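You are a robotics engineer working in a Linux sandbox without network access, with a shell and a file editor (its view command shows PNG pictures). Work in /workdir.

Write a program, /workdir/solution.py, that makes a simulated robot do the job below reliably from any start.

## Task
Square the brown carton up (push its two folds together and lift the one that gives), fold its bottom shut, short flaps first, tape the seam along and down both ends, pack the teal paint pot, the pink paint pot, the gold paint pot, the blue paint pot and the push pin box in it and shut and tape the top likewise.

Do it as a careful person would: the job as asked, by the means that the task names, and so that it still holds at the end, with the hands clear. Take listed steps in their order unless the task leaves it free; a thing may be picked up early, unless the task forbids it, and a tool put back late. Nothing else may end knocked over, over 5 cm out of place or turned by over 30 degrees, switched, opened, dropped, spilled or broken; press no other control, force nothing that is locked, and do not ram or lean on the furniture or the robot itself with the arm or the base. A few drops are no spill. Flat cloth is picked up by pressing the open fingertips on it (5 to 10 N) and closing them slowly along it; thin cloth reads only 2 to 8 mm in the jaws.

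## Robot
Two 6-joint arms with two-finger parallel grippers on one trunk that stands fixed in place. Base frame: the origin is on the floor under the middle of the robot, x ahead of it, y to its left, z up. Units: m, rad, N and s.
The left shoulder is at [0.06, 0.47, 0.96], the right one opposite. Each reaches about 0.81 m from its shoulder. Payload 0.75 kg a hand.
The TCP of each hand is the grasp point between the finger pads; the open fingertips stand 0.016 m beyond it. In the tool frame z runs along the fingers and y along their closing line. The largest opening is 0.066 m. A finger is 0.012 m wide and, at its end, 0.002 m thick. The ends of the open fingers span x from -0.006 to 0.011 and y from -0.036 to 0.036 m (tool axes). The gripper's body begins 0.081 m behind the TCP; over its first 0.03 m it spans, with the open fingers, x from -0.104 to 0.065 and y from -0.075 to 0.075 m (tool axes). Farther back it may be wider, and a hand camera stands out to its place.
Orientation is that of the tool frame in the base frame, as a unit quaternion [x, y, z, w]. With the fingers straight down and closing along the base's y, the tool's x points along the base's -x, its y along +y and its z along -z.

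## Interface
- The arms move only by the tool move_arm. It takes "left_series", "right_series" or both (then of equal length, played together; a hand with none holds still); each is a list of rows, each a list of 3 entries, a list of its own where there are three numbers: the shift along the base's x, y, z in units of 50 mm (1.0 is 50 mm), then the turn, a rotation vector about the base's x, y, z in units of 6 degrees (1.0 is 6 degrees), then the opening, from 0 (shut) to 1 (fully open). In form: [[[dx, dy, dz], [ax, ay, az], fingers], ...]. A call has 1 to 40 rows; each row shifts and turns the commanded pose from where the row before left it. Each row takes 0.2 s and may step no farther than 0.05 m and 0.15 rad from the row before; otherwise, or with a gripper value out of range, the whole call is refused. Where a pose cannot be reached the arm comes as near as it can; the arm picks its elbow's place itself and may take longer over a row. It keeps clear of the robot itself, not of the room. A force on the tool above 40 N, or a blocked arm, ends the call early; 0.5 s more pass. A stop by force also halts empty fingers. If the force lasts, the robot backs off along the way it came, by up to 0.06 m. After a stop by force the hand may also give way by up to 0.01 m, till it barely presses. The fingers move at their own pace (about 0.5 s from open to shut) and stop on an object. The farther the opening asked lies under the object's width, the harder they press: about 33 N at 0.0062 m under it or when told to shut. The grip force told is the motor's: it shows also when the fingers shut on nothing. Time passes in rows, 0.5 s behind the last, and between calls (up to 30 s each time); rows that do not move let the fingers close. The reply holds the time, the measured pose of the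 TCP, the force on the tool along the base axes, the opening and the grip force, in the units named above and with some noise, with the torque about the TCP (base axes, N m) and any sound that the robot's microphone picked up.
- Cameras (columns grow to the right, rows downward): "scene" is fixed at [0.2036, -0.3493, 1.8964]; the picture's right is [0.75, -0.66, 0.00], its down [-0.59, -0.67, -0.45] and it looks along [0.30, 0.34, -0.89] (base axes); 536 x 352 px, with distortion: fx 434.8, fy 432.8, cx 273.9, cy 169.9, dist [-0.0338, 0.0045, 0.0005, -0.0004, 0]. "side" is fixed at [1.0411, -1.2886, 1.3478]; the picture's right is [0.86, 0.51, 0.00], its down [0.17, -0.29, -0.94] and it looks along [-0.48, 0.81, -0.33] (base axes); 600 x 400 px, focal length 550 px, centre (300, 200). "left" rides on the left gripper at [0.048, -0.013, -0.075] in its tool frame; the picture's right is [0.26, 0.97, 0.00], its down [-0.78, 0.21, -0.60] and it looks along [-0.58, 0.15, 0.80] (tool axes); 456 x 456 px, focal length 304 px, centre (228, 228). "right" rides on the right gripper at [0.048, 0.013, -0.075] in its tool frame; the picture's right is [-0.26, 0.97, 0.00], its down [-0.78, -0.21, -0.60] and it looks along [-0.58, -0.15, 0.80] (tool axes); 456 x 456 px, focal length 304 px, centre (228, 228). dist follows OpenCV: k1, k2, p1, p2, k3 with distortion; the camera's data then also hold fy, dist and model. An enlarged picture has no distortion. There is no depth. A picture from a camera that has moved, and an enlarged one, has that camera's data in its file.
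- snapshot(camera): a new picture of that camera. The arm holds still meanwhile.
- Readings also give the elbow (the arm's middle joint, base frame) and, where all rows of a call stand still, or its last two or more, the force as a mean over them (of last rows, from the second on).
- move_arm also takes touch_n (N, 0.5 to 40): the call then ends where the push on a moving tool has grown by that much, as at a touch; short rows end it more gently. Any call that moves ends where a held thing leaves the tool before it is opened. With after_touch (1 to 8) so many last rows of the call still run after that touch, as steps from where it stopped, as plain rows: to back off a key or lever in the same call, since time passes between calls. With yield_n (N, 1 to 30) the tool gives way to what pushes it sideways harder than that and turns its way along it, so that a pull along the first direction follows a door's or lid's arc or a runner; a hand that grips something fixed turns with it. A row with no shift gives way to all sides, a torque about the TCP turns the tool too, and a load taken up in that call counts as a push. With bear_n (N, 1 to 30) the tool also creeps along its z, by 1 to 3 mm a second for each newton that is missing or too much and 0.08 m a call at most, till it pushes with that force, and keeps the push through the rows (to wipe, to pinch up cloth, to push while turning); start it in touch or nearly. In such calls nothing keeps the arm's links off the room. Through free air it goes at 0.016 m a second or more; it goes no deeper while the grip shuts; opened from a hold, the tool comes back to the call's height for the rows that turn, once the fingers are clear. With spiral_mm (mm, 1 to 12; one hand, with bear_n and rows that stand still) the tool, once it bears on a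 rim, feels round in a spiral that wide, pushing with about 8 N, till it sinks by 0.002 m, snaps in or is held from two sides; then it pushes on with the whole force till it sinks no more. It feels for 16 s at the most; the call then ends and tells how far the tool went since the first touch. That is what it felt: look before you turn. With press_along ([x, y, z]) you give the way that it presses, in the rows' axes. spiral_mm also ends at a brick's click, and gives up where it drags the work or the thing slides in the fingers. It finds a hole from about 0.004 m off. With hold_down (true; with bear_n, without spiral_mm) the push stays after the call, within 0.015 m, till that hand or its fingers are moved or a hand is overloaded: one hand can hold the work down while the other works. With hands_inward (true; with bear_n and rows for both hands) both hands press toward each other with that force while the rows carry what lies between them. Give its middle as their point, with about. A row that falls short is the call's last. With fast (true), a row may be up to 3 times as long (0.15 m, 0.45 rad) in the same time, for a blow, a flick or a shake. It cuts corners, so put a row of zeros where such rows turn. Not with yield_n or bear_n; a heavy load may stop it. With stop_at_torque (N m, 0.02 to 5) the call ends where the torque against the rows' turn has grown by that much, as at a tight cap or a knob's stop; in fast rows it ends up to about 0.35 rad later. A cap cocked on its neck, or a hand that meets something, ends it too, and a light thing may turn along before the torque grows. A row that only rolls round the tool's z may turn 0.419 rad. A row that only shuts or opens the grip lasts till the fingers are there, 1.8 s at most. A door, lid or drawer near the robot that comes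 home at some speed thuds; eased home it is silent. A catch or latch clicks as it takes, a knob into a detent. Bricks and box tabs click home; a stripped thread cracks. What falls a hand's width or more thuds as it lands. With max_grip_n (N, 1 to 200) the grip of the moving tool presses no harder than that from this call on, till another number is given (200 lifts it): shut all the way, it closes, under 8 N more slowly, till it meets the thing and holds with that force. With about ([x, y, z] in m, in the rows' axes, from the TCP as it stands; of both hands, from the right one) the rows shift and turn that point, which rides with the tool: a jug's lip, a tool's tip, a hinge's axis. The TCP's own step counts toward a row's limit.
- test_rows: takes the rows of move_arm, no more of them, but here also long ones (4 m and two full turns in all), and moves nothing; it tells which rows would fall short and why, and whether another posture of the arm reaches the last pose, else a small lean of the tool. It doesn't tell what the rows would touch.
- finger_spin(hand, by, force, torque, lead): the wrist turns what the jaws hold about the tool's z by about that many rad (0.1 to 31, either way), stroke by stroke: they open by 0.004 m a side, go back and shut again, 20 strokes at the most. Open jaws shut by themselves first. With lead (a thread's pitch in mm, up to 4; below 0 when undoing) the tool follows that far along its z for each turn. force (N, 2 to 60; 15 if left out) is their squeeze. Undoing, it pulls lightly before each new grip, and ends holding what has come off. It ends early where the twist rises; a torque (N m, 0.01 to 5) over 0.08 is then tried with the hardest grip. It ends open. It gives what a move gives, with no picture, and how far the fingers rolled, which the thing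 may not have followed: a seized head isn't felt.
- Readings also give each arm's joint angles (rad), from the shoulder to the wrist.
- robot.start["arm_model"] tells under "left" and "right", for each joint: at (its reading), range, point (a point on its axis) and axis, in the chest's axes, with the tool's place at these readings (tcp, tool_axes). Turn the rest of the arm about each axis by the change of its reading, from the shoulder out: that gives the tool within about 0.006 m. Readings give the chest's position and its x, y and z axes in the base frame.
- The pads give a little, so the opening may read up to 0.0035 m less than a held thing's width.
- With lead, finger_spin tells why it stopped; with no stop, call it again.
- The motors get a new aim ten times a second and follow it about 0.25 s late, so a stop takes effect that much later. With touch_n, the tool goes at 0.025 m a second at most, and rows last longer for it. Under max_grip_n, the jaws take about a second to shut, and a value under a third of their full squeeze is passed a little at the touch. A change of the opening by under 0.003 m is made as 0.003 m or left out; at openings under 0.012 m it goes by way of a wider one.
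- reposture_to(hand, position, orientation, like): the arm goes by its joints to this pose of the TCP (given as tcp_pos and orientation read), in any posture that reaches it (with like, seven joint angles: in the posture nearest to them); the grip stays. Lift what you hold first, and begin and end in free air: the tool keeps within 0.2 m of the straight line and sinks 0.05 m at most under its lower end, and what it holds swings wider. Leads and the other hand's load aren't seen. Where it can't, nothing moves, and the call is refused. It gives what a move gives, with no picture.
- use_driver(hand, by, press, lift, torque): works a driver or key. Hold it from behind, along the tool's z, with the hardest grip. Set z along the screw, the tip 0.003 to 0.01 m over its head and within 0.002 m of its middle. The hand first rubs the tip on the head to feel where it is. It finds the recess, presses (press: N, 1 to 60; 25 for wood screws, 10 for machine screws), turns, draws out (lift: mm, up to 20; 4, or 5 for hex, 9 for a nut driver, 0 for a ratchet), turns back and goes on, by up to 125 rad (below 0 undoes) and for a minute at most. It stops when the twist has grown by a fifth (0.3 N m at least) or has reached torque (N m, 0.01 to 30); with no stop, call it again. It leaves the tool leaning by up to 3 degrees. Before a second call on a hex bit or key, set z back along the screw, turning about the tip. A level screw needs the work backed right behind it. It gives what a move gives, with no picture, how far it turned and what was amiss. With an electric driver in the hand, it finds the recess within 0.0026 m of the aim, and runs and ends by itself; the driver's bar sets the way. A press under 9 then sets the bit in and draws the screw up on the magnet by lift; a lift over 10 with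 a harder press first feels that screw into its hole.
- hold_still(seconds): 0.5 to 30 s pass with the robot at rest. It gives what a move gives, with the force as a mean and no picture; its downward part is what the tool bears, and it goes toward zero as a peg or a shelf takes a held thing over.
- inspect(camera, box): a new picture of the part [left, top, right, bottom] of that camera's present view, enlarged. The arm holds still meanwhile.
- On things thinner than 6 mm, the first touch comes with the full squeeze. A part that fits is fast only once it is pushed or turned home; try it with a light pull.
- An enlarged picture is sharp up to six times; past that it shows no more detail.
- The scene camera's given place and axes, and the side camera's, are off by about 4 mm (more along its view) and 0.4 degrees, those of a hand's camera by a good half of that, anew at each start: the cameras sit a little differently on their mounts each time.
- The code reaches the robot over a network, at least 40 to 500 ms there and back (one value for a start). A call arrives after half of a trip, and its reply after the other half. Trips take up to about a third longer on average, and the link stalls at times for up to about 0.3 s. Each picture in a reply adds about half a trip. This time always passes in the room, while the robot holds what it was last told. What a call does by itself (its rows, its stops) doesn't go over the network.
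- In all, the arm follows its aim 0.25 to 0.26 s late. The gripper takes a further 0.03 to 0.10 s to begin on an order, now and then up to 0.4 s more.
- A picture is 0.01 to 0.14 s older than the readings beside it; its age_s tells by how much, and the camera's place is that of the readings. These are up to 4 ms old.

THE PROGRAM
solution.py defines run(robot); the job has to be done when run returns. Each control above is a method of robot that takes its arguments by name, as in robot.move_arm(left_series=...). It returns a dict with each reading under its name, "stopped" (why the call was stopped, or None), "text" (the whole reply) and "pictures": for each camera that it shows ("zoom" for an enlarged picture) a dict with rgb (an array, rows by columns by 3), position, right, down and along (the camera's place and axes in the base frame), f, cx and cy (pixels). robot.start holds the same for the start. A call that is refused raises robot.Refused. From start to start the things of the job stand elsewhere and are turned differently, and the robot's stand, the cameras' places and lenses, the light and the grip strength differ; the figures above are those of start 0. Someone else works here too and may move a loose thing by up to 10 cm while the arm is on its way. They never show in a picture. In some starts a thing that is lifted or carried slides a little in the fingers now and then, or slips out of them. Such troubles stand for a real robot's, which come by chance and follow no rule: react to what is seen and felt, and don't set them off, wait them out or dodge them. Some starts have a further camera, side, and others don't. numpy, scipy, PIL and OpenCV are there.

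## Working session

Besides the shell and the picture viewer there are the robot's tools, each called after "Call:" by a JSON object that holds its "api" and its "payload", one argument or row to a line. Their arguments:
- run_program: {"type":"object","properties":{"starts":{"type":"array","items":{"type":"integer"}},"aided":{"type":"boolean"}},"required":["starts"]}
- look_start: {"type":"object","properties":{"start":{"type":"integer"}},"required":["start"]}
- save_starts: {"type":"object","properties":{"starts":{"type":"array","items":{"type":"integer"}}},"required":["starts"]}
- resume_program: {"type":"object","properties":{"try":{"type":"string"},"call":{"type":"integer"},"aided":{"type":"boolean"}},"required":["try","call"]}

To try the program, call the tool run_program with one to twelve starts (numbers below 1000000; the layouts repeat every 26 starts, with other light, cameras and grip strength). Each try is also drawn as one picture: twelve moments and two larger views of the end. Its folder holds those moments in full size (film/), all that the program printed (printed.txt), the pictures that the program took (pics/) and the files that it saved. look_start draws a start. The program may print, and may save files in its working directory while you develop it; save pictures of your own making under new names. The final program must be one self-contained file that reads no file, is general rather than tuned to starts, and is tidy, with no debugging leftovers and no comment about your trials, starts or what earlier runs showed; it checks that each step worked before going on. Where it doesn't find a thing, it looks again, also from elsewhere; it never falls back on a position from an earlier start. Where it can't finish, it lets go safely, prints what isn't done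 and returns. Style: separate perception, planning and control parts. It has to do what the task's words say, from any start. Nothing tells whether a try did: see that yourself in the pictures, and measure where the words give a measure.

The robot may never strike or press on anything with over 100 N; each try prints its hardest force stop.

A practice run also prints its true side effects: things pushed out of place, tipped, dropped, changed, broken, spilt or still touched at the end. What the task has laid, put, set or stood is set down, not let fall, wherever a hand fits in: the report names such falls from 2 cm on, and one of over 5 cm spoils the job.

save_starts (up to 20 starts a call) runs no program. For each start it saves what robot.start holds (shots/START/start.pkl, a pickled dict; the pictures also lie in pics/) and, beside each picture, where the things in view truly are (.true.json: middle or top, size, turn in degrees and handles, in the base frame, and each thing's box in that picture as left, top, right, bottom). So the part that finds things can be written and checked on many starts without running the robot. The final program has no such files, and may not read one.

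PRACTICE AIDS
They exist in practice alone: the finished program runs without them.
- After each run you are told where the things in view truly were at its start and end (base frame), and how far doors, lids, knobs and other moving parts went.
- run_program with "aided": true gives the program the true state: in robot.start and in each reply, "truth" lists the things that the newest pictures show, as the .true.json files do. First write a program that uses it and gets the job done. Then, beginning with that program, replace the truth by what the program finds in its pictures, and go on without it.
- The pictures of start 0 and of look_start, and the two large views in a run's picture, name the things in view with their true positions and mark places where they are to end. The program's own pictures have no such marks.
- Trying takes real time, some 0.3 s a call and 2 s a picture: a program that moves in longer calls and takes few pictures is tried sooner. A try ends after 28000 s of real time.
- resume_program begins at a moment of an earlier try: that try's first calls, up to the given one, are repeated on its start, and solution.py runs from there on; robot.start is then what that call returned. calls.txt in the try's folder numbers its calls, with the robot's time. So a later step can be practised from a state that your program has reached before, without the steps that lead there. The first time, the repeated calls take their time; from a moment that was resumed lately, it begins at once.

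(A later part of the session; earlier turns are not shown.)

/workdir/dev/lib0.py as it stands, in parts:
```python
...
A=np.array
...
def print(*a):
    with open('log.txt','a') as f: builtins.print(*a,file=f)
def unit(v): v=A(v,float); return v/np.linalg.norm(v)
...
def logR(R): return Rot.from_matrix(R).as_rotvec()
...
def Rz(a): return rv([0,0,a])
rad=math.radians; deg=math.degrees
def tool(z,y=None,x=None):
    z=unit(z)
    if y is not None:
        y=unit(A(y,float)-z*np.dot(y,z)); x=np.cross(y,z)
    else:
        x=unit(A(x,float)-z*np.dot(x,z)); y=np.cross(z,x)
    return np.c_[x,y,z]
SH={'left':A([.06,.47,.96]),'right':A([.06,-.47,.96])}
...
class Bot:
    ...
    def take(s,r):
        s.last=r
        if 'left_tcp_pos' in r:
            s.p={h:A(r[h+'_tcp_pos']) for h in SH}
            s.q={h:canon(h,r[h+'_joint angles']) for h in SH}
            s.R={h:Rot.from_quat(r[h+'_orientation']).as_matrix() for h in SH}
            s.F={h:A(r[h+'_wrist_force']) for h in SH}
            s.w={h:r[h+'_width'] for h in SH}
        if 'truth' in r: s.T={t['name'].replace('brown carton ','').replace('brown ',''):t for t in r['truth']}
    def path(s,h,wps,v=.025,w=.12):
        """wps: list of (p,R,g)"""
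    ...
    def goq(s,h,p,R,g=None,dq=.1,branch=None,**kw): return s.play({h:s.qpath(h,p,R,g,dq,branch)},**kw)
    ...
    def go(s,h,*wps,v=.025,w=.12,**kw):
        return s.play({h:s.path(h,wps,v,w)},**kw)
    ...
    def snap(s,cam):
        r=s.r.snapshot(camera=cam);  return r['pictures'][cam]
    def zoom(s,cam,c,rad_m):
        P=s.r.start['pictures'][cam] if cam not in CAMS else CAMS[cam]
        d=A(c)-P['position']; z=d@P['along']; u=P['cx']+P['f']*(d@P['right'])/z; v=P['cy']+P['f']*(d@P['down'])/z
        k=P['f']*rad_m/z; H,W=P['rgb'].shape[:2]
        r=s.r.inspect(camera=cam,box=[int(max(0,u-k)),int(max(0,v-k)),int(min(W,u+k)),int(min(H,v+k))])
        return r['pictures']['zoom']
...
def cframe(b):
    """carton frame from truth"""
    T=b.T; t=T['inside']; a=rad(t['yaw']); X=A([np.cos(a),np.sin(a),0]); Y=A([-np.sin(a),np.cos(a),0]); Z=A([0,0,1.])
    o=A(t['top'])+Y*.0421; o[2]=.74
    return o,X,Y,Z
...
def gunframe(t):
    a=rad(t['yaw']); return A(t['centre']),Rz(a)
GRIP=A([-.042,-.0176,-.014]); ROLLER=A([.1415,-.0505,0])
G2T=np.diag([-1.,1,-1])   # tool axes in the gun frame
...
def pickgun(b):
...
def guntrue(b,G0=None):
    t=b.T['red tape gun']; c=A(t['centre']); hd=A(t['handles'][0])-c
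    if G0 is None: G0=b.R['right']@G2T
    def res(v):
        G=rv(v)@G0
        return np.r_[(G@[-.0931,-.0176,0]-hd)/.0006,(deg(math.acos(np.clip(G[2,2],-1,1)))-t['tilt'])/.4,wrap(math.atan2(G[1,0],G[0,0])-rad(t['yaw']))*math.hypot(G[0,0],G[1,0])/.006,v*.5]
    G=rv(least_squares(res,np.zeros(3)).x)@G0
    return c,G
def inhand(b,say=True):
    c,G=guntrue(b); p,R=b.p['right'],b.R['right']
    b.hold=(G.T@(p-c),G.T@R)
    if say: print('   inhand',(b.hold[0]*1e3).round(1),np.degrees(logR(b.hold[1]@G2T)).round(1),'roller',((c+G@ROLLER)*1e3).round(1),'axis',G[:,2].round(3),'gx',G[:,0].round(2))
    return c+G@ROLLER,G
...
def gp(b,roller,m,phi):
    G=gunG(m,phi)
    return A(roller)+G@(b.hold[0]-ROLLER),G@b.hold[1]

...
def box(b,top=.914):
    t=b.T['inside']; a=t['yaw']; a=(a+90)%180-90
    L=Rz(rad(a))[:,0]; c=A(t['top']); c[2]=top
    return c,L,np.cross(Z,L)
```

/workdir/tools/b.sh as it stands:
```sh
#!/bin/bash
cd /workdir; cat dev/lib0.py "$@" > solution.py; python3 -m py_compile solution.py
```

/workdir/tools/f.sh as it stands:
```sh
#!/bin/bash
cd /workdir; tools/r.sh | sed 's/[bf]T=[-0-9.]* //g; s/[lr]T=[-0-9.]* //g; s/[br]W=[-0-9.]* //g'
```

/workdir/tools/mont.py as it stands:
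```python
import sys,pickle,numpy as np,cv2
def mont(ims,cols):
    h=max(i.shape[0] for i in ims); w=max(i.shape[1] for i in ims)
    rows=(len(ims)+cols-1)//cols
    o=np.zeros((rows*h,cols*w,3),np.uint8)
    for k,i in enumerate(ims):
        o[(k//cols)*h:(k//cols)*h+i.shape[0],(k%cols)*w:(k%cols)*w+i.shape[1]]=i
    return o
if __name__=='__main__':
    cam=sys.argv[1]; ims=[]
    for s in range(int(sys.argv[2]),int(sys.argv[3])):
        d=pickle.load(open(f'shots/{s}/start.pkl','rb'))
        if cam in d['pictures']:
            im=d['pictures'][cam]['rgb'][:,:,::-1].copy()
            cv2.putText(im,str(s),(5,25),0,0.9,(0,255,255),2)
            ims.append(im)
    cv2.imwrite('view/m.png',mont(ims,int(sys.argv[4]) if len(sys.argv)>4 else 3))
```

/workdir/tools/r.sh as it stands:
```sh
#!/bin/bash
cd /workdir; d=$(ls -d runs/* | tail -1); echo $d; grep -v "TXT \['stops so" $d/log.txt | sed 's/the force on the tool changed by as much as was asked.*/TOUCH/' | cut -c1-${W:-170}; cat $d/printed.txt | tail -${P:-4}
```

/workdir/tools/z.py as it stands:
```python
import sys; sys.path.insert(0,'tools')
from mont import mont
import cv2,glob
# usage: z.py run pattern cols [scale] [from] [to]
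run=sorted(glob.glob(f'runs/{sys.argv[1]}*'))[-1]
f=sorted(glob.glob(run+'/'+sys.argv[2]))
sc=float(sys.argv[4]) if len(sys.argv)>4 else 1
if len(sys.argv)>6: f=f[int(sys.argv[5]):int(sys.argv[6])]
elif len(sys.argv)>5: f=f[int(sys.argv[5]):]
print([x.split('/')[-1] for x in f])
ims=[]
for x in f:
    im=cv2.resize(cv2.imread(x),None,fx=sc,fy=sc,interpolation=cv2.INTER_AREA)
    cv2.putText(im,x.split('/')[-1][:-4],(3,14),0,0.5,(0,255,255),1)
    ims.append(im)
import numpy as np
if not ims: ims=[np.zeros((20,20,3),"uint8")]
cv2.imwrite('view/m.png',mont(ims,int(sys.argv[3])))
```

View /workdir/view/m.png

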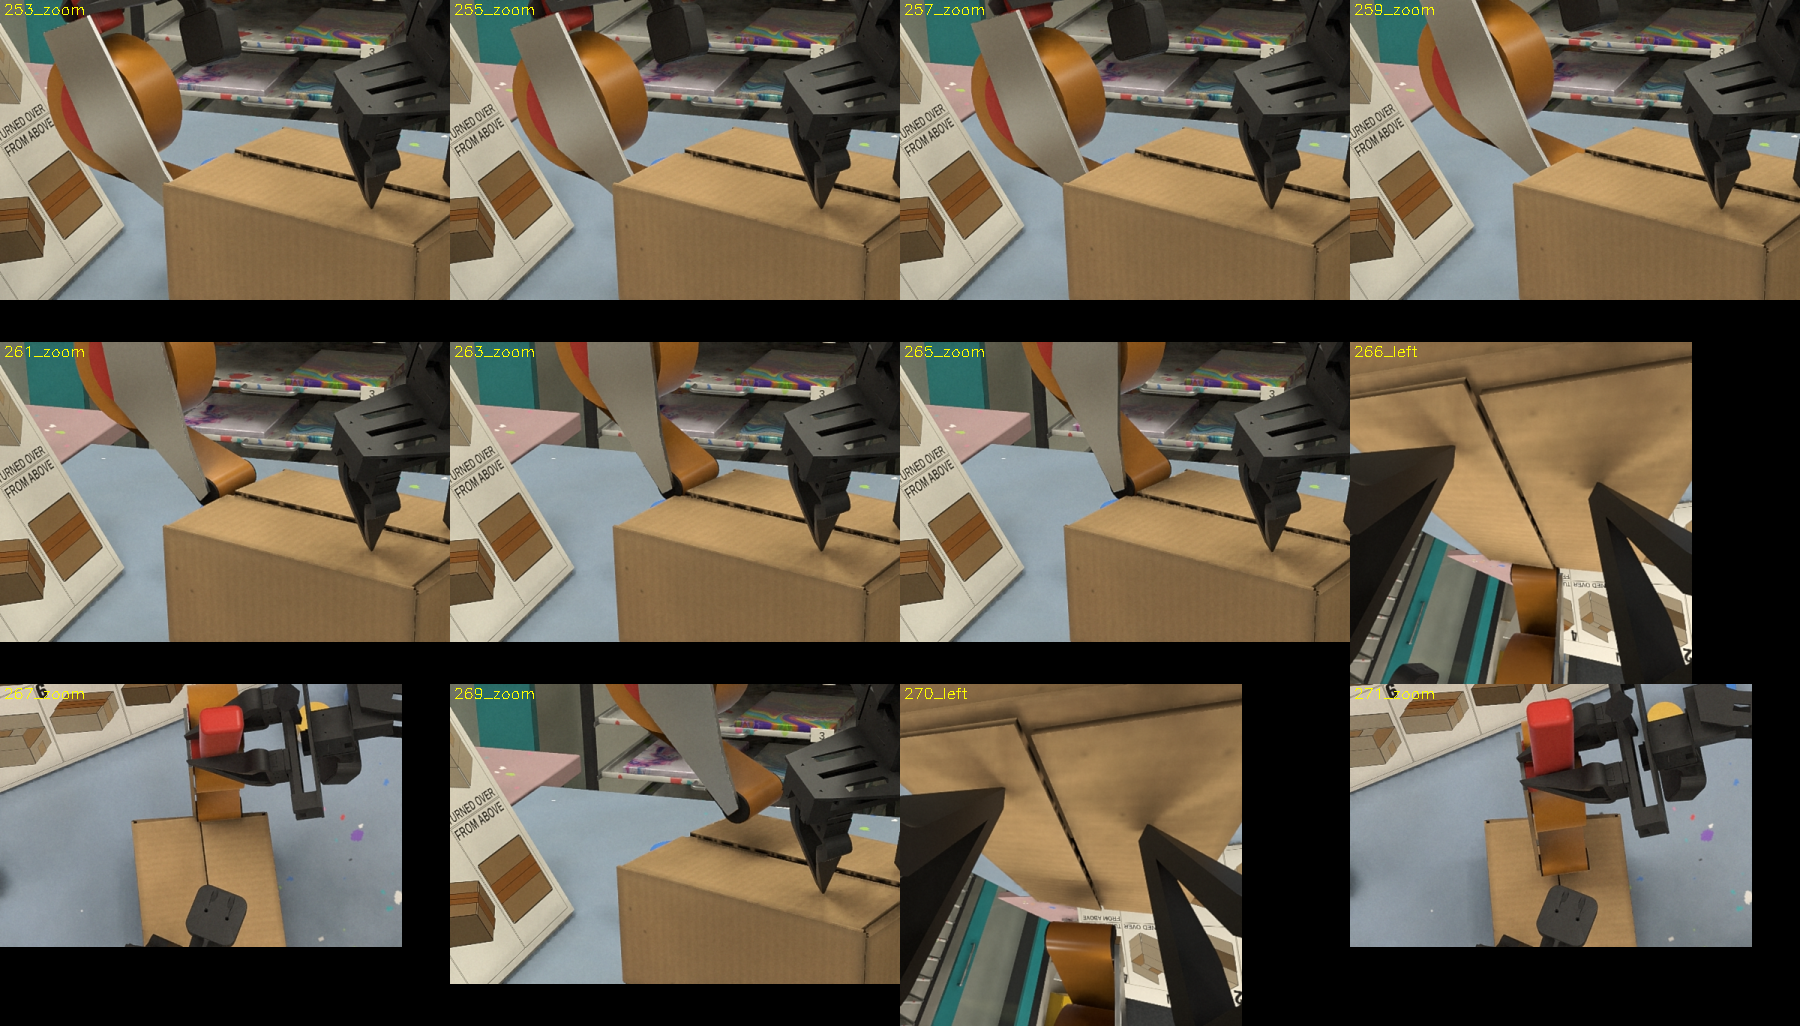

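```bash
cd /workdir && cat >> dev/lib0.py <<'E'
class Gun:
    def __init__(s,b):
        s.b=b; b.snap('scene'); inhand(b); s.c,s.L,s.W=box(b); s.B=np.c_[s.L,s.W,Z]; s.e=np.zeros(3)
    def pose(s,l,z,psi,w=0):
        p,R=gp(s.b,s.c+s.L*l+Z*z+s.W*w,-s.L,psi); return p+s.e,R
    def to(s,*pts,v=.006,w=.08,**kw):
        s.b.go('right',*[s.pose(*p) for p in pts],v=v,w=w,**kw)
    def look(s,l=.08,z=0,r=.1,cam='side'):
        b=s.b; h=b.hold; b.zoom(cam,s.c+s.L*l+Z*z,r); r,G=inhand(b,False)
        print('    roller',((r-s.c)@s.B*1e3).round(0),'axis',(G[:,2]@s.B).round(2),'psi',round(deg(math.atan2(-G[:,0]@s.L,-G[2,0]))),'hold',(b.hold[0]*1e3).round(0),np.degrees(logR(b.hold[1]@G2T)).round(0)); b.hold=h
        return (r-s.c)@s.B
E
tail -3 runs/046*/calls.txt | cut -c1-150; cat > dev/e28.py <<'E'
def run(robot):
    b=Bot(robot,('046',207,20))
    g=Gun(b); g.e=A([0,0,.02])
    for psi in (45,20,-10,-45):
        g.to((.095,.05,psi),v=.015); g.to((.095,.03,psi)); r=g.look()
        g.e=g.e-g.W*r[1]
        g.to((.095,-.02,psi)); b.r.hold_still(seconds=2); g.look()
        g.to((.05,-.02,psi)); g.look()
        g.to((.05,.05,psi)); g.look()
E
tools/b.sh dev/e28.py
```

```text
208 428.5 s inspect
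209 428.9 s snapshot
210 429.4 s inspect
```

Call:
{"api": "resume_program", "payload": {
  "try": "046_start20",
  "call": 207,
  "aided": true
}}

```text
start 20: the program crashed; ended at 433 s after 2 calls; force stops 0; side effects: kit carton back bottom is still touched; kit carton front bottom is still touched; kit gun is still touched; picture: runs/047_start20/film.png
truly, at the start (base frame, m): brown carton middle [0.43, 0.025, 0.742], turned -90.0 degrees; teal paint pot middle [0.59, 0.215, 0.76], turned -79.0 degrees; brown carton inside top [0.388, 0.025, 0.818], turned -90.0 degrees; pink paint pot middle [0.57, 0.3, 0.76], turned -76.0 degrees; gold paint pot middle [0.605, -0.285, 0.76], turned -99.0 degrees; blue paint pot middle [0.62, -0.37, 0.76], turned -103.0 degrees; push pin box middle [0.45, 0.28, 0.757], turned -87.0 degrees; brown carton back bottom flap middle [0.344, -0.125, 0.751], turned to 0.0 degrees (shut 90.0, open 0.0); brown carton back wall middle [0.43, -0.125, 0.751], turned to 178.0 degrees (shut 90.0, open 0.0); brown carton front bottom flap middle [0.344, 0.025, 0.742], turned to 0.0 degrees (shut 90.0, open 0.0); brown carton left bottom flap middle [0.348, 0.055, 0.748], turned to 0.0 degrees (shut 90.0, open 0.0); brown carton back top flap middle [0.516, -0.125, 0.751], turned to 0.0 degrees (shut 90.0, open 0.0); brown carton left wall middle [0.43, 0.055, 0.748], turned to 2.0 degrees (shut 90.0, open 0.0); brown carton front top flap middle [0.516, 0.025, 0.742], turned to 0.0 degrees (shut 90.0, open 0.0); brown carton left top flap middle [0.512, 0.055, 0.748], turned to 0.0 degrees (shut 90.0, open 0.0); red tape gun middle [0.442, -0.421, 0.769], turned 10.0 degrees
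truly, at the end (base frame, m): brown carton middle [0.378, -0.107, 0.864], turned -18.0 degrees; teal paint pot middle [0.59, 0.215, 0.76], turned -79.0 degrees; brown carton inside top [0.402, -0.034, 0.906], turned -18.0 degrees; pink paint pot middle [0.57, 0.3, 0.76], turned -76.0 degrees; gold paint pot middle [0.605, -0.285, 0.76], turned -99.0 degrees; blue paint pot middle [0.62, -0.37, 0.76], turned -103.0 degrees; push pin box middle [0.447, 0.281, 0.757], turned -88.0 degrees; brown carton left bottom flap middle [0.339, -0.015, 0.908], turned to 89.7 degrees (shut 90.0, open 0.0); red tape gun middle [0.626, -0.099, 1.023], turned 164.0 degrees; brown carton back bottom flap middle [0.42, 0.001, 0.912], turned to 89.9 degrees (shut 90.0, open 0.0); brown carton front bottom flap middle [0.39, -0.07, 0.914], turned to 86.9 degrees (shut 90.0, open 0.0); brown carton left wall middle [0.303, -0.001, 0.864], turned to 87.4 degrees (shut 90.0, open 0.0); brown carton back wall middle [0.432, 0.037, 0.864], turned to 92.6 degrees (shut 90.0, open 0.0); brown carton right bottom flap middle [0.47, -0.055, 0.908], turned to 89.7 degrees (shut 90.0, open 0.0); brown carton left top flap middle [0.303, -0.001, 0.781], turned to -0.5 degrees (shut 90.0, open 0.0); brown carton back top flap middle [0.43, 0.033, 0.778], turned to 5.8 degrees (shut 90.0, open 0.0)
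truly, parts that move: brown carton back bottom flap turns from 90 (shut) to 0 (open) degrees: 0 at the start, 0 to 90 on the way, 89.9 at the end; brown carton back wall turns from 90 (shut) to 0 (open) degrees: 178 at the start, 92.6 to 178 on the way, 92.6 at the end; brown carton front bottom flap turns from 90 (shut) to 0 (open) degrees: 0 at the start, 0 to 87.4 on the way, 86.9 at the end; brown carton left bottom flap turns from 90 (shut) to 0 (open) degrees: 0 at the start, 0 to 89.7 on the way, 89.7 at the end; brown carton back top flap turns from 90 (shut) to 0 (open) degrees: 0 at the start, 0 to 5.8 on the way, 5.8 at the end; brown carton left wall turns from 90 (shut) to 0 (open) degrees: 2 at the start, 2 to 87.4 on the way, 87.4 at the end; brown carton front top flap turns from 90 (shut) to 0 (open) degrees: 0 at the start, 0 to 0 on the way, 0 at the end; brown carton left top flap turns from 90 (shut) to 0 (open) degrees: 0 at the start, -0.6 to 0 on the way, -0.5 at the end
Traceback (most recent call last):
  File "solution.py", line 245, in run
    g.to((.095,.05,psi),v=.015); g.to((.095,.03,psi)); r=g.look()
    ~~~~^^^^^^^^^^^^^^^^^^^^^^^
  File "solution.py", line 236, in to
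    s.b.go('right',*[s.pose(*p) for p in pts],v=v,w=w,**kw)
    ~~~~~~^^^^^^^^^^^^^^^^^^^^^^^^^^^^^^^^^^^^^^^^^^^^^^^^^
  File "solution.py", line 141, in go
    return s.play({h:s.path(h,wps,v,w)},**kw)
           ~~~~~~^^^^^^^^^^^^^^^^^^^^^^^^^^^^
  File "solution.py", line 118, in play
    if r['stopped'] and 'touch_n' not in kw: raise RuntimeError('stopped')
                                             ^^^^^^^^^^^^^^^^^^^^^^^^^^^^^
RuntimeError: stopped
```

```bash
cd /workdir && W=220 tools/f.sh; python3 tools/z.py 047 'pics/*zoom.png' 4 .7
```

```text
runs/047_start20
   inhand [-55.2  -9.2  -7.8] [-1.7 -9.8 -1.2] roller [441.2 -50.5 956.6] axis [-0.296 -0.953  0.058] gx [-0.07 -0.04 -1.  ]
#209 r p 652 -102 1079 e -3 6 -15 | -3 -0 1 F -6 -2 -2 w 19.8
   STOPPED SHORT ['row 14 (row 14: the arm is stretched; short by 0.01 m and 0.035 rad)']
  File "solution.py", line 118, in play
    if r['stopped'] and 'touch_n' not in kw: raise RuntimeError('stopped')
                                             ^^^^^^^^^^^^^^^^^^^^^^^^^^^^^
RuntimeError: stopped
[]
```

View /workdir/view/m.png

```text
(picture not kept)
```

```bash
cd /workdir && cat > dev/e28.py <<'E'
def run(robot):
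    b=Bot(robot)
    o,X,Y,_=cframe(b)
    p,R=b.cmd['right']
    for z in (1.0,1.2):
      for d in (.575,.58,.585,.59,.595,.6):
        u=unit([.55,.1,z-.96]); P=SH['right']+u*d+R[:,2]*.2
        r=robot.test_rows(right_series=[[((P-p)/.05).tolist(),[0,0,0],1]])
        print(z,d,{k:v for k,v in r.items() if 'short' in k})
    RL=tool(-Z,y=ey)
    b.go('left',(o-X*.07+Z*.1,RL,1)); b.go('left',(o-X*.07+Z*.0,RL,1),v=.01)
    pickgun(b)
    g=Gun(b); g.c=o+X*.15+Y*.03+Z*.011; g.L=Rz(rad(-40))[:,0]; g.W=np.cross(Z,g.L); g.B=np.c_[g.L,g.W,Z]
    b.goq('right',*g.pose(0,.12,0),0,branch=1); b.snap('scene'); inhand(b)
    g.e=A([0,0,.01])
    for psi in (38,15,-15,-45,-65):
        g.to((0,.06,psi),v=.015); g.to((0,.035,psi)); r=g.look(0,cam='scene',r=.2)
        g.to((0,-.015,psi)); b.r.hold_still(seconds=2); g.look(0)
        g.to((-.06,-.015,psi)); g.look(0)
        g.to((-.06,.06,psi)); g.look(0)
E
tools/b.sh dev/e28.py
```

```text
(no output)
```

Call:
{"api": "run_program", "payload": {
  "starts": [20],
  "aided": true
}}

```text
start 20: the program crashed; ended at 9 s after 14 calls; force stops 0; side effects: kit carton left is still touched; picture: runs/048_start20/film.png
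truly, at the start (base frame, m): brown carton middle [0.43, 0.025, 0.742], turned -90.0 degrees; teal paint pot middle [0.59, 0.215, 0.76], turned -79.0 degrees; brown carton inside top [0.388, 0.025, 0.818], turned -90.0 degrees; pink paint pot middle [0.57, 0.3, 0.76], turned -76.0 degrees; gold paint pot middle [0.605, -0.285, 0.76], turned -99.0 degrees; blue paint pot middle [0.62, -0.37, 0.76], turned -103.0 degrees; push pin box middle [0.45, 0.28, 0.757], turned -87.0 degrees; brown carton back bottom flap middle [0.344, -0.125, 0.751], turned to 0.0 degrees (shut 90.0, open 0.0); brown carton back wall middle [0.43, -0.125, 0.751], turned to 178.0 degrees (shut 90.0, open 0.0); brown carton front bottom flap middle [0.344, 0.025, 0.742], turned to 0.0 degrees (shut 90.0, open 0.0); brown carton left bottom flap middle [0.348, 0.055, 0.748], turned to 0.0 degrees (shut 90.0, open 0.0); brown carton back top flap middle [0.516, -0.125, 0.751], turned to 0.0 degrees (shut 90.0, open 0.0); brown carton left wall middle [0.43, 0.055, 0.748], turned to 2.0 degrees (shut 90.0, open 0.0); brown carton front top flap middle [0.516, 0.025, 0.742], turned to 0.0 degrees (shut 90.0, open 0.0); brown carton left top flap middle [0.512, 0.055, 0.748], turned to 0.0 degrees (shut 90.0, open 0.0); red tape gun middle [0.442, -0.421, 0.769], turned 10.0 degrees
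truly, at the end (base frame, m): brown carton middle [0.432, 0.022, 0.742], turned -90.0 degrees; teal paint pot middle [0.59, 0.215, 0.76], turned -79.0 degrees; brown carton inside top [0.39, 0.022, 0.818], turned -90.0 degrees; pink paint pot middle [0.57, 0.3, 0.76], turned -76.0 degrees; gold paint pot middle [0.605, -0.285, 0.76], turned -99.0 degrees; blue paint pot middle [0.62, -0.37, 0.76], turned -103.0 degrees; push pin box middle [0.45, 0.28, 0.757], turned -87.0 degrees; brown carton left wall middle [0.433, 0.052, 0.748], turned to 2.0 degrees (shut 90.0, open 0.0); brown carton left bottom flap middle [0.35, 0.052, 0.748], turned to 0.0 degrees (shut 90.0, open 0.0); brown carton left top flap middle [0.515, 0.052, 0.748], turned to 0.0 degrees (shut 90.0, open 0.0); brown carton front bottom flap middle [0.346, 0.022, 0.742], turned to 0.0 degrees (shut 90.0, open 0.0); brown carton front top flap middle [0.519, 0.022, 0.742], turned to 0.1 degrees (shut 90.0, open 0.0); brown carton back wall middle [0.432, -0.128, 0.751], turned to 178.0 degrees (shut 90.0, open 0.0); brown carton back bottom flap middle [0.346, -0.128, 0.751], turned to 0.0 degrees (shut 90.0, open 0.0); brown carton back top flap middle [0.518, -0.128, 0.751], turned to 0.0 degrees (shut 90.0, open 0.0); carton leaflet middle [0.789, -0.05, 0.873], turned -90.0 degrees
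truly, parts that move: brown carton back bottom flap turns from 90 (shut) to 0 (open) degrees: 0 at the start, 0 to 0 on the way, 0 at the end; brown carton back wall turns from 90 (shut) to 0 (open) degrees: 178 at the start, 178 to 178 on the way, 178 at the end; brown carton front bottom flap turns from 90 (shut) to 0 (open) degrees: 0 at the start, 0 to 0 on the way, 0 at the end; brown carton left bottom flap turns from 90 (shut) to 0 (open) degrees: 0 at the start, 0 to 0 on the way, 0 at the end; brown carton back top flap turns from 90 (shut) to 0 (open) degrees: 0 at the start, 0 to 0 on the way, 0 at the end; brown carton left wall turns from 90 (shut) to 0 (open) degrees: 2 at the start, 2 to 2 on the way, 2 at the end; brown carton front top flap turns from 90 (shut) to 0 (open) degrees: 0 at the start, 0 to 0.1 on the way, 0.1 at the end; brown carton left top flap turns from 90 (shut) to 0 (open) degrees: 0 at the start, 0 to 0 on the way, 0 at the end
Traceback (most recent call last):
  File "solution.py", line 252, in run
    pickgun(b)
    ~~~~~~~^^^
  File "solution.py", line 176, in pickgun
    c,G=gunframe(b.T['red tape gun']); p=c+G@GRIP; R=G@G2T
                 ~~~^^^^^^^^^^^^^^^^
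KeyError: 'red tape gun'
```

```bash
cd /workdir && W=220 tools/f.sh; python3 tools/z.py 048 'pics/*zoom.png' 4 .6
```

```text
runs/048_start20
1.0 0.575 {}
1.0 0.58 {}
1.0 0.585 {}
1.0 0.59 {}
1.0 0.595 {}
1.0 0.6 {}
1.2 0.575 {}
1.2 0.58 {}
1.2 0.585 {}
1.2 0.59 {}
1.2 0.595 {}
1.2 0.6 {}
#1 l p 424 99 838 e -6 4 -2 | 0 0 -0 F -8 7 1 w 65.9
#2 l p 430 93 763 e -0 -2 23 | -1 -1 -0 F -9 10 24 w 65.2
  File "solution.py", line 176, in pickgun
    c,G=gunframe(b.T['red tape gun']); p=c+G@GRIP; R=G@G2T
                 ~~~^^^^^^^^^^^^^^^^
KeyError: 'red tape gun'
[]
```

View /workdir/view/m.png

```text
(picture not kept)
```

```bash
cd /workdir && python3 - <<'E'
s=open('dev/e28.py').read()
a=s.index("    p,R=b.cmd"); c=s.index("    RL=")
s=s[:a]+s[c:]
s=s.replace("    pickgun(b)","    b.snap('scene'); pickgun(b)").replace("Z*.0,RL","Z*.008,RL")
open('dev/e28.py','w').write(s)
E
tools/b.sh dev/e28.py
```

```text
(no output)
```

Call:
{"api": "run_program", "payload": {
  "starts": [20],
  "aided": true
}}

```text
start 20: the program crashed; ended at 6 s after 3 calls; force stops 0; side effects: kit carton left is still touched; picture: runs/049_start20/film.png
truly, at the start (base frame, m): brown carton middle [0.43, 0.025, 0.742], turned -90.0 degrees; teal paint pot middle [0.59, 0.215, 0.76], turned -79.0 degrees; brown carton inside top [0.388, 0.025, 0.818], turned -90.0 degrees; pink paint pot middle [0.57, 0.3, 0.76], turned -76.0 degrees; gold paint pot middle [0.605, -0.285, 0.76], turned -99.0 degrees; blue paint pot middle [0.62, -0.37, 0.76], turned -103.0 degrees; push pin box middle [0.45, 0.28, 0.757], turned -87.0 degrees; brown carton back bottom flap middle [0.344, -0.125, 0.751], turned to 0.0 degrees (shut 90.0, open 0.0); brown carton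 back wall middle [0.43, -0.125, 0.751], turned to 178.0 degrees (shut 90.0, open 0.0); brown carton front bottom flap middle [0.344, 0.025, 0.742], turned to 0.0 degrees (shut 90.0, open 0.0); brown carton left bottom flap middle [0.348, 0.055, 0.748], turned to 0.0 degrees (shut 90.0, open 0.0); brown carton back top flap middle [0.516, -0.125, 0.751], turned to 0.0 degrees (shut 90.0, open 0.0); brown carton left wall middle [0.43, 0.055, 0.748], turned to 2.0 degrees (shut 90.0, open 0.0); brown carton front top flap middle [0.516, 0.025, 0.742], turned to 0.0 degrees (shut 90.0, open 0.0); brown carton left top flap middle [0.512, 0.055, 0.748], turned to 0.0 degrees (shut 90.0, open 0.0); red tape gun middle [0.442, -0.421, 0.769], turned 10.0 degrees
truly, at the end (base frame, m): brown carton middle [0.431, 0.023, 0.742], turned -90.0 degrees; teal paint pot middle [0.59, 0.215, 0.76], turned -79.0 degrees; brown carton inside top [0.389, 0.023, 0.818], turned -90.0 degrees; pink paint pot middle [0.57, 0.3, 0.76], turned -76.0 degrees; gold paint pot middle [0.605, -0.285, 0.76], turned -99.0 degrees; blue paint pot middle [0.62, -0.37, 0.76], turned -103.0 degrees; push pin box middle [0.45, 0.28, 0.757], turned -87.0 degrees; brown carton left wall middle [0.431, 0.053, 0.748], turned to 2.0 degrees (shut 90.0, open 0.0); brown carton left bottom flap middle [0.349, 0.053, 0.748], turned to 0.0 degrees (shut 90.0, open 0.0); brown carton left top flap middle [0.514, 0.053, 0.748], turned to 0.0 degrees (shut 90.0, open 0.0); brown carton front bottom flap middle [0.345, 0.023, 0.742], turned to 0.0 degrees (shut 90.0, open 0.0); brown carton front top flap middle [0.518, 0.023, 0.742], turned to 0.0 degrees (shut 90.0, open 0.0); brown carton back wall middle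 [0.431, -0.127, 0.751], turned to 178.0 degrees (shut 90.0, open 0.0); brown carton back bottom flap middle [0.345, -0.127, 0.751], turned to 0.0 degrees (shut 90.0, open 0.0); brown carton back top flap middle [0.517, -0.127, 0.751], turned to 0.0 degrees (shut 90.0, open 0.0); carton leaflet middle [0.789, -0.05, 0.873], turned -90.0 degrees
truly, parts that move: brown carton back bottom flap turns from 90 (shut) to 0 (open) degrees: 0 at the start, 0 to 0 on the way, 0 at the end; brown carton back wall turns from 90 (shut) to 0 (open) degrees: 178 at the start, 178 to 178 on the way, 178 at the end; brown carton front bottom flap turns from 90 (shut) to 0 (open) degrees: 0 at the start, 0 to 0 on the way, 0 at the end; brown carton left bottom flap turns from 90 (shut) to 0 (open) degrees: 0 at the start, 0 to 0 on the way, 0 at the end; brown carton back top flap turns from 90 (shut) to 0 (open) degrees: 0 at the start, 0 to 0 on the way, 0 at the end; brown carton left wall turns from 90 (shut) to 0 (open) degrees: 2 at the start, 2 to 2 on the way, 2 at the end; brown carton front top flap turns from 90 (shut) to 0 (open) degrees: 0 at the start, 0 to 0 on the way, 0 at the end; brown carton left top flap turns from 90 (shut) to 0 (open) degrees: 0 at the start, 0 to 0 on the way, 0 at the end
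Traceback (most recent call last):
  File "solution.py", line 246, in run
    b.snap('scene'); pickgun(b)
                     ~~~~~~~^^^
  File "solution.py", line 176, in pickgun
    c,G=gunframe(b.T['red tape gun']); p=c+G@GRIP; R=G@G2T
                 ~~~^^^^^^^^^^^^^^^^
KeyError: 'red tape gun'
```

```bash
cd /workdir && W=220 tools/f.sh; python3 tools/z.py 049 'pics/*zoom.png' 4 .6
```

```text
runs/049_start20
#1 l p 424 99 838 e -6 4 -2 | 0 0 -0 F -8 7 1 w 65.9
#2 l p 429 94 763 e -1 -1 15 | -1 -1 -0 F -4 4 16 w 65.4
  File "solution.py", line 176, in pickgun
    c,G=gunframe(b.T['red tape gun']); p=c+G@GRIP; R=G@G2T
                 ~~~^^^^^^^^^^^^^^^^
KeyError: 'red tape gun'
[]
```

View /workdir/view/m.png

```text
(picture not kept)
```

```bash
cd /workdir && python3 - <<'E'
s=open('dev/lib0.py').read()
s=s.replace("""if 'truth' in r: s.T={t['name'].replace('brown carton ','').replace('brown ',''):t for t in r['truth']}""",
"""if 'truth' in r:
            s.T={t['name'].replace('brown carton ','').replace('brown ',''):t for t in r['truth']}; s.TT={**getattr(s,'TT',{}),**s.T}""")
s=s.replace("c,G=gunframe(b.T['red tape gun']); p=c+G@GRIP","c,G=gunframe(b.TT['red tape gun']); p=c+G@GRIP")
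s=s.replace("t=b.T['red tape gun']; c=A(t['centre']); hd","t=b.TT['red tape gun']; c=A(t['centre']); hd")
s=s.replace("    if G0 is None: G0=b.R","    if 'red tape gun' not in b.T: print('   (stale gun)')\n    if G0 is None: G0=b.R")
open('dev/lib0.py','w').write(s)
E
sed -i "s/    b.snap('scene'); pickgun(b)/    b.TT['red tape gun']={'centre': [0.442, -0.421, 0.769],'yaw':10}; pickgun(b)/" dev/e28.py; tools/b.sh dev/e28.py
```

```text
(no output)
```

Call:
{"api": "run_program", "payload": {
  "starts": [20],
  "aided": true
}}

```text
start 20: the program crashed; ended at 74 s after 38 calls; force stops 0; side effects: kit carton left is still touched; kit gun is still touched; picture: runs/050_start20/film.png
truly, at the start (base frame, m): brown carton middle [0.43, 0.025, 0.742], turned -90.0 degrees; teal paint pot middle [0.59, 0.215, 0.76], turned -79.0 degrees; brown carton inside top [0.388, 0.025, 0.818], turned -90.0 degrees; pink paint pot middle [0.57, 0.3, 0.76], turned -76.0 degrees; gold paint pot middle [0.605, -0.285, 0.76], turned -99.0 degrees; blue paint pot middle [0.62, -0.37, 0.76], turned -103.0 degrees; push pin box middle [0.45, 0.28, 0.757], turned -87.0 degrees; brown carton back bottom flap middle [0.344, -0.125, 0.751], turned to 0.0 degrees (shut 90.0, open 0.0); brown carton back wall middle [0.43, -0.125, 0.751], turned to 178.0 degrees (shut 90.0, open 0.0); brown carton front bottom flap middle [0.344, 0.025, 0.742], turned to 0.0 degrees (shut 90.0, open 0.0); brown carton left bottom flap middle [0.348, 0.055, 0.748], turned to 0.0 degrees (shut 90.0, open 0.0); brown carton back top flap middle [0.516, -0.125, 0.751], turned to 0.0 degrees (shut 90.0, open 0.0); brown carton left wall middle [0.43, 0.055, 0.748], turned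 to 2.0 degrees (shut 90.0, open 0.0); brown carton front top flap middle [0.516, 0.025, 0.742], turned to 0.0 degrees (shut 90.0, open 0.0); brown carton left top flap middle [0.512, 0.055, 0.748], turned to 0.0 degrees (shut 90.0, open 0.0); red tape gun middle [0.442, -0.421, 0.769], turned 10.0 degrees
truly, at the end (base frame, m): brown carton middle [0.433, 0.022, 0.744], turned -91.0 degrees; teal paint pot middle [0.59, 0.215, 0.76], turned -79.0 degrees; brown carton inside top [0.391, 0.021, 0.821], turned -91.0 degrees; pink paint pot middle [0.57, 0.3, 0.76], turned -76.0 degrees; gold paint pot middle [0.605, -0.285, 0.76], turned -99.0 degrees; blue paint pot middle [0.62, -0.37, 0.76], turned -103.0 degrees; push pin box middle [0.45, 0.28, 0.757], turned -87.0 degrees; brown carton left wall middle [0.434, 0.052, 0.751], turned to 2.0 degrees (shut 90.0, open 0.0); red tape gun middle [0.439, -0.12, 0.91], turned -93.0 degrees; brown carton left bottom flap middle [0.351, 0.053, 0.751], turned to 0.0 degrees (shut 90.0, open 0.0); brown carton left top flap middle [0.516, 0.051, 0.751], turned to 0.0 degrees (shut 90.0, open 0.0); brown carton front bottom flap middle [0.347, 0.023, 0.744], turned to 0.0 degrees (shut 90.0, open 0.0); brown carton front top flap middle [0.52, 0.021, 0.744], turned to 0.0 degrees (shut 90.0, open 0.0); brown carton back wall middle [0.432, -0.128, 0.75], turned to 178.0 degrees (shut 90.0, open 0.0); brown carton back top flap middle [0.518, -0.129, 0.75], turned to 0.4 degrees (shut 90.0, open 0.0); brown carton back bottom flap middle [0.345, -0.127, 0.75], turned to 0.4 degrees (shut 90.0, open 0.0)
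truly, parts that move: brown carton back bottom flap turns from 90 (shut) to 0 (open) degrees: 0 at the start, 0 to 0.4 on the way, 0.4 at the end; brown carton back wall turns from 90 (shut) to 0 (open) degrees: 178 at the start, 178 to 178 on the way, 178 at the end; brown carton front bottom flap turns from 90 (shut) to 0 (open) degrees: 0 at the start, 0 to 0 on the way, 0 at the end; brown carton left bottom flap turns from 90 (shut) to 0 (open) degrees: 0 at the start, 0 to 0 on the way, 0 at the end; brown carton back top flap turns from 90 (shut) to 0 (open) degrees: 0 at the start, 0 to 0.6 on the way, 0.4 at the end; brown carton left wall turns from 90 (shut) to 0 (open) degrees: 2 at the start, 2 to 2 on the way, 2 at the end; brown carton front top flap turns from 90 (shut) to 0 (open) degrees: 0 at the start, 0 to 0 on the way, 0 at the end; brown carton left top flap turns from 90 (shut) to 0 (open) degrees: 0 at the start, 0 to 0 on the way, 0 at the end
Traceback (most recent call last):
  File "solution.py", line 255, in run
    g.to((-.06,-.015,psi)); g.look(0)
    ~~~~^^^^^^^^^^^^^^^^^^
  File "solution.py", line 238, in to
    s.b.go('right',*[s.pose(*p) for p in pts],v=v,w=w,**kw)
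    ~~~~~~^^^^^^^^^^^^^^^^^^^^^^^^^^^^^^^^^^^^^^^^^^^^^^^^^
  File "solution.py", line 142, in go
    return s.play({h:s.path(h,wps,v,w)},**kw)
           ~~~~~~^^^^^^^^^^^^^^^^^^^^^^^^^^^^
  File "solution.py", line 119, in play
    if r['stopped'] and 'touch_n' not in kw: raise RuntimeError('stopped')
                                             ^^^^^^^^^^^^^^^^^^^^^^^^^^^^^
RuntimeError: stopped
```

```bash
cd /workdir && W=220 tools/f.sh; python3 tools/z.py 050 'pics/*zoom.png' 4 .6
```

```text
runs/050_start20
#1 l p 424 99 838 e -6 4 -2 | 0 0 -0 F -8 7 1 w 65.9
#2 l p 429 94 763 e -1 -1 15 | -1 -1 -0 F -4 4 16 w 65.4
#3 r p 404 -444 883 e 1 2 8 | 1 -0 -0 F 1 0 2 w 65.9
#4 r p 405 -443 803 e 1 3 8 | 1 -0 -0 F 0 2 3 w 65.9
#5 r p 403 -445 767 e 0 3 8 | 1 -0 -0 F 2 1 2 w 65.9
#6 r p 403 -445 756 e 0 3 31 | 1 -0 -0 F 1 -1 4 w 65.9
   STOPPED stopped in row 5 (right hand): TOUCH
#7 r p 403 -445 756 e 0 -0 0 | 0 -0 -0 F 2 0 -0 w 20.1
#8 r p 401 -448 942 e -2 -2 -13 | 0 2 -0 F -1 -1 -9 w 19.9
   inhand [-44.2 -15.6 -12.8] [  4.4 -13.3  -1.5] roller [ 587.3 -446.4  906.2] axis [0.25  0.116 0.961] gx [ 0.95  0.18 -0.27]
   q [ 0.07  0.01  1.92 -0.    1.22 -0.1 ] -> [0.57 0.12 1.97 2.46 0.35 0.62]
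#10 r p 501 -142 1049 e 6 -4 -8 | -2 2 -0 F 0 -1 -2 w 19.9
   inhand [-51.2  -3.9 -12.9] [  1.4 -12.2  -2.8] roller [ 452.9 -132.   856.7] axis [-0.679 -0.731  0.068] gx [-0.03 -0.07 -1.  ]
#12 r p 586 -216 931 e -1 -1 -14 | -2 2 1 F -9 -1 -1 w 19.9
#13 r p 586 -216 905 e -1 -1 -14 | -2 2 1 F -7 -2 1 w 19.9
    roller [ -6. -16.  25.] axis [ 0.03 -1.    0.09] psi 40 hold [-63. -10. -11.] [  1. -10.  -2.]
#15 r p 596 -214 888 e 8 1 19 | 2 0 0 F -4 -2 16 w 19.9
    roller [ -6. -14.  17.] axis [ 0.06 -0.99  0.11] psi 43 hold [-63.  -9.  -9.] [-0. -4.  0.]
#18 r p 560 -184 889 e 18 -8 20 | 2 -0 -1 F 5 -0 11 w 19.9
    roller [-54. -13.  17.] axis [ 0.06 -0.99  0.09] psi 42 hold [-64.  -8. -10.] [ 1. -4.  0.]
#20 r p 545 -180 920 e 3 -3 -24 | -2 3 1 F 5 1 -10 w 19.9
    roller [-62. -34.  48.] axis [ 0.09 -0.98  0.17] psi 41 hold [-62.  -9. -10.] [ 1. -4. -1.]
#22 r p 547 -180 971 e 6 -4 -24 | -2 4 0 F 8 3 -8 w 19.9
#23 r p 546 -180 962 e 5 -4 -9 | -2 2 0 F 1 -1 -0 w 19.9
    roller [ -1. -31.  40.] axis [ 0.07 -0.99  0.16] psi 17 hold [-56.  -4. -10.] [ 3. -5. -1.]
#25 r p 548 -179 927 e 7 -3 7 | 1 2 -0 F -0 -1 9 w 20.3
    roller [-13. -40.  16.] axis [ 0.01 -0.97  0.26] psi 21 hold [-57.  -2. -10.] [-2.  2.  1.]
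#28 r p 504 -141 920 e 9 -4 -0 | 0 3 -1 F 6 1 2 w 20.7
    roller [-74. -50.  16.] axis [ 0.01 -0.95  0.32] psi 23 hold [-56.  -3. -11.] [-3.  5.  2.]
#30 r p 497 -142 967 e 2 -4 -28 | -3 4 0 F 0 -0 -10 w 19.9
    roller [-64. -58.  56.] axis [ 0.08 -0.95  0.29] psi 19 hold [-55.  -4. -11.] [ 2.  1. -1.]
#32 r p 471 -114 997 e 7 -2 -22 | -2 4 -0 F 8 5 -8 w 19.9
#33 r p 470 -115 987 e 5 -3 -7 | -2 3 -0 F 1 -1 0 w 19.9
    roller [-11. -42.  51.] axis [-0.05 -0.97  0.22] psi -12 hold [-45.   1. -13.] [ 1. -2. -1.]
#35 r p 471 -113 952 e 6 -1 7 | -0 1 -0 F -1 -2 7 w 19.9
    roller [-12. -39.  16.] axis [-0.04 -0.97  0.23] psi -13 hold [-44.   3. -13.] [ 2.  0. -1.]
#38 r p 451 -95 946 e 33 -22 2 | -1 1 0 F 3 2 3 w 19.8
   STOPPED SHORT ['row 6 (row 6: joint 4 at its end (1 is at the shoulder); short by 0.008 m and 0.017 rad)']
  File "solution.py", line 119, in play
    if r['stopped'] and 'touch_n' not in kw: raise RuntimeError('stopped')
                                             ^^^^^^^^^^^^^^^^^^^^^^^^^^^^^
RuntimeError: stopped
['018_zoom.png', '023_zoom.png', '025_zoom.png', '028_zoom.png', '031_zoom.png', '035_zoom.png', '038_zoom.png', '040_zoom.png', '044_zoom.png', '048_zoom.png']
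```

View /workdir/view/m.png

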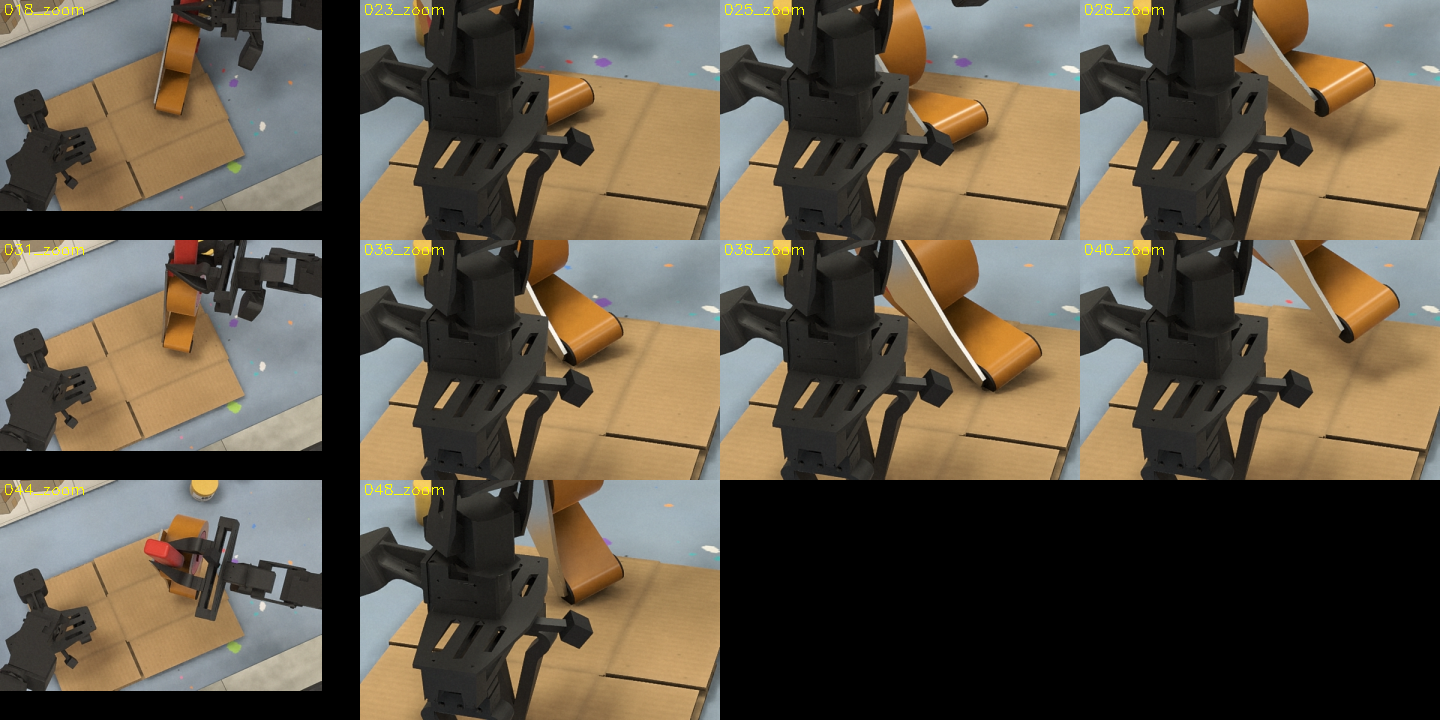

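```bash
cd /workdir && cat > dev/e28.py <<'E'
def run(robot):
    b=Bot(robot,('046',207,20))
    g=Gun(b); g.e=A([0,0,.015])
    for psi in (25,0):
        g.to((.085,.05,psi),v=.015); g.to((.085,.03,psi)); r=g.look()
        g.e=g.e-g.W*r[1]
        g.to((.085,-.012,psi)); b.r.hold_still(seconds=2); g.look()
        g.to((.04,-.012,psi)); g.look()
        g.to((.04,.05,psi)); g.look()
    g.to((.04,.05,0,-.15),v=.02)
    p,R=b.cmd['left']; b.go('left',(p+Z*.15,))
    R=tool(-Z+ex*.2,x=ex)
    b.goq('left',A([.58,.12,1.0]),R,1,branch=1); b.snap('left')
E
tools/b.sh dev/e28.py
```

```text
(no output)
```

Call:
{"api": "resume_program", "payload": {
  "try": "046_start20",
  "call": 207,
  "aided": true
}}

```text
start 20: the program crashed; ended at 466 s after 23 calls; force stops 0; side effects: kit gun is still touched; picture: runs/051_start20/film.png
truly, at the start (base frame, m): brown carton middle [0.43, 0.025, 0.742], turned -90.0 degrees; teal paint pot middle [0.59, 0.215, 0.76], turned -79.0 degrees; brown carton inside top [0.388, 0.025, 0.818], turned -90.0 degrees; pink paint pot middle [0.57, 0.3, 0.76], turned -76.0 degrees; gold paint pot middle [0.605, -0.285, 0.76], turned -99.0 degrees; blue paint pot middle [0.62, -0.37, 0.76], turned -103.0 degrees; push pin box middle [0.45, 0.28, 0.757], turned -87.0 degrees; brown carton back bottom flap middle [0.344, -0.125, 0.751], turned to 0.0 degrees (shut 90.0, open 0.0); brown carton back wall middle [0.43, -0.125, 0.751], turned to 178.0 degrees (shut 90.0, open 0.0); brown carton front bottom flap middle [0.344, 0.025, 0.742], turned to 0.0 degrees (shut 90.0, open 0.0); brown carton left bottom flap middle [0.348, 0.055, 0.748], turned to 0.0 degrees (shut 90.0, open 0.0); brown carton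 back top flap middle [0.516, -0.125, 0.751], turned to 0.0 degrees (shut 90.0, open 0.0); brown carton left wall middle [0.43, 0.055, 0.748], turned to 2.0 degrees (shut 90.0, open 0.0); brown carton front top flap middle [0.516, 0.025, 0.742], turned to 0.0 degrees (shut 90.0, open 0.0); brown carton left top flap middle [0.512, 0.055, 0.748], turned to 0.0 degrees (shut 90.0, open 0.0); red tape gun middle [0.442, -0.421, 0.769], turned 10.0 degrees
truly, at the end (base frame, m): brown carton middle [0.376, -0.101, 0.864], turned -20.0 degrees; teal paint pot middle [0.59, 0.215, 0.76], turned -79.0 degrees; brown carton inside top [0.402, -0.029, 0.906], turned -20.0 degrees; pink paint pot middle [0.57, 0.3, 0.76], turned -76.0 degrees; gold paint pot middle [0.605, -0.285, 0.76], turned -99.0 degrees; blue paint pot middle [0.62, -0.37, 0.76], turned -103.0 degrees; push pin box middle [0.447, 0.281, 0.757], turned -88.0 degrees; red tape gun middle [0.452, -0.2, 1.101], turned -146.0 degrees; brown carton left bottom flap middle [0.34, -0.009, 0.908], turned to 90.0 degrees (shut 90.0, open 0.0); brown carton back bottom flap middle [0.421, 0.005, 0.912], turned to 90.3 degrees (shut 90.0, open 0.0); brown carton front bottom flap middle [0.389, -0.065, 0.912], turned to 90.2 degrees (shut 90.0, open 0.0); brown carton right bottom flap middle [0.47, -0.052, 0.908], turned to 90.0 degrees (shut 90.0, open 0.0); brown carton left wall middle [0.304, 0.006, 0.864], turned to 87.4 degrees (shut 90.0, open 0.0); brown carton back wall middle [0.434, 0.041, 0.864], turned to 92.6 degrees (shut 90.0, open 0.0); brown carton right wall middle [0.505, -0.066, 0.864], turned to 87.4 degrees (shut 90.0, open 0.0); brown carton left top flap middle [0.304, 0.006, 0.782],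 turned to -0.5 degrees (shut 90.0, open 0.0)
truly, parts that move: brown carton back bottom flap turns from 90 (shut) to 0 (open) degrees: 0 at the start, 0 to 90.3 on the way, 90.3 at the end; brown carton back wall turns from 90 (shut) to 0 (open) degrees: 178 at the start, 92.6 to 178 on the way, 92.6 at the end; brown carton front bottom flap turns from 90 (shut) to 0 (open) degrees: 0 at the start, 0 to 90.2 on the way, 90.2 at the end; brown carton left bottom flap turns from 90 (shut) to 0 (open) degrees: 0 at the start, 0 to 90 on the way, 90 at the end; brown carton back top flap turns from 90 (shut) to 0 (open) degrees: 0 at the start, 0 to 6.3 on the way, 6.3 at the end; brown carton left wall turns from 90 (shut) to 0 (open) degrees: 2 at the start, 2 to 87.4 on the way, 87.4 at the end; brown carton front top flap turns from 90 (shut) to 0 (open) degrees: 0 at the start, 0 to 0 on the way, 0 at the end; brown carton left top flap turns from 90 (shut) to 0 (open) degrees: 0 at the start, -0.6 to 0 on the way, -0.5 at the end
Traceback (most recent call last):
  File "solution.py", line 255, in run
    b.goq('left',A([.58,.12,1.0]),R,1,branch=1); b.snap('left')
    ~~~~~^^^^^^^^^^^^^^^^^^^^^^^^^^^^^^^^^^^^^^
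  File "solution.py", line 137, in goq
    def goq(s,h,p,R,g=None,dq=.1,branch=None,**kw): return s.play({h:s.qpath(h,p,R,g,dq,branch)},**kw)
                                                                     ~~~~~~~^^^^^^^^^^^^^^^^^^^
  File "solution.py", line 128, in qpath
    q1=min(sol,key=lambda q:np.abs(q-q0).sum())
ValueError: min() iterable argument is empty
```

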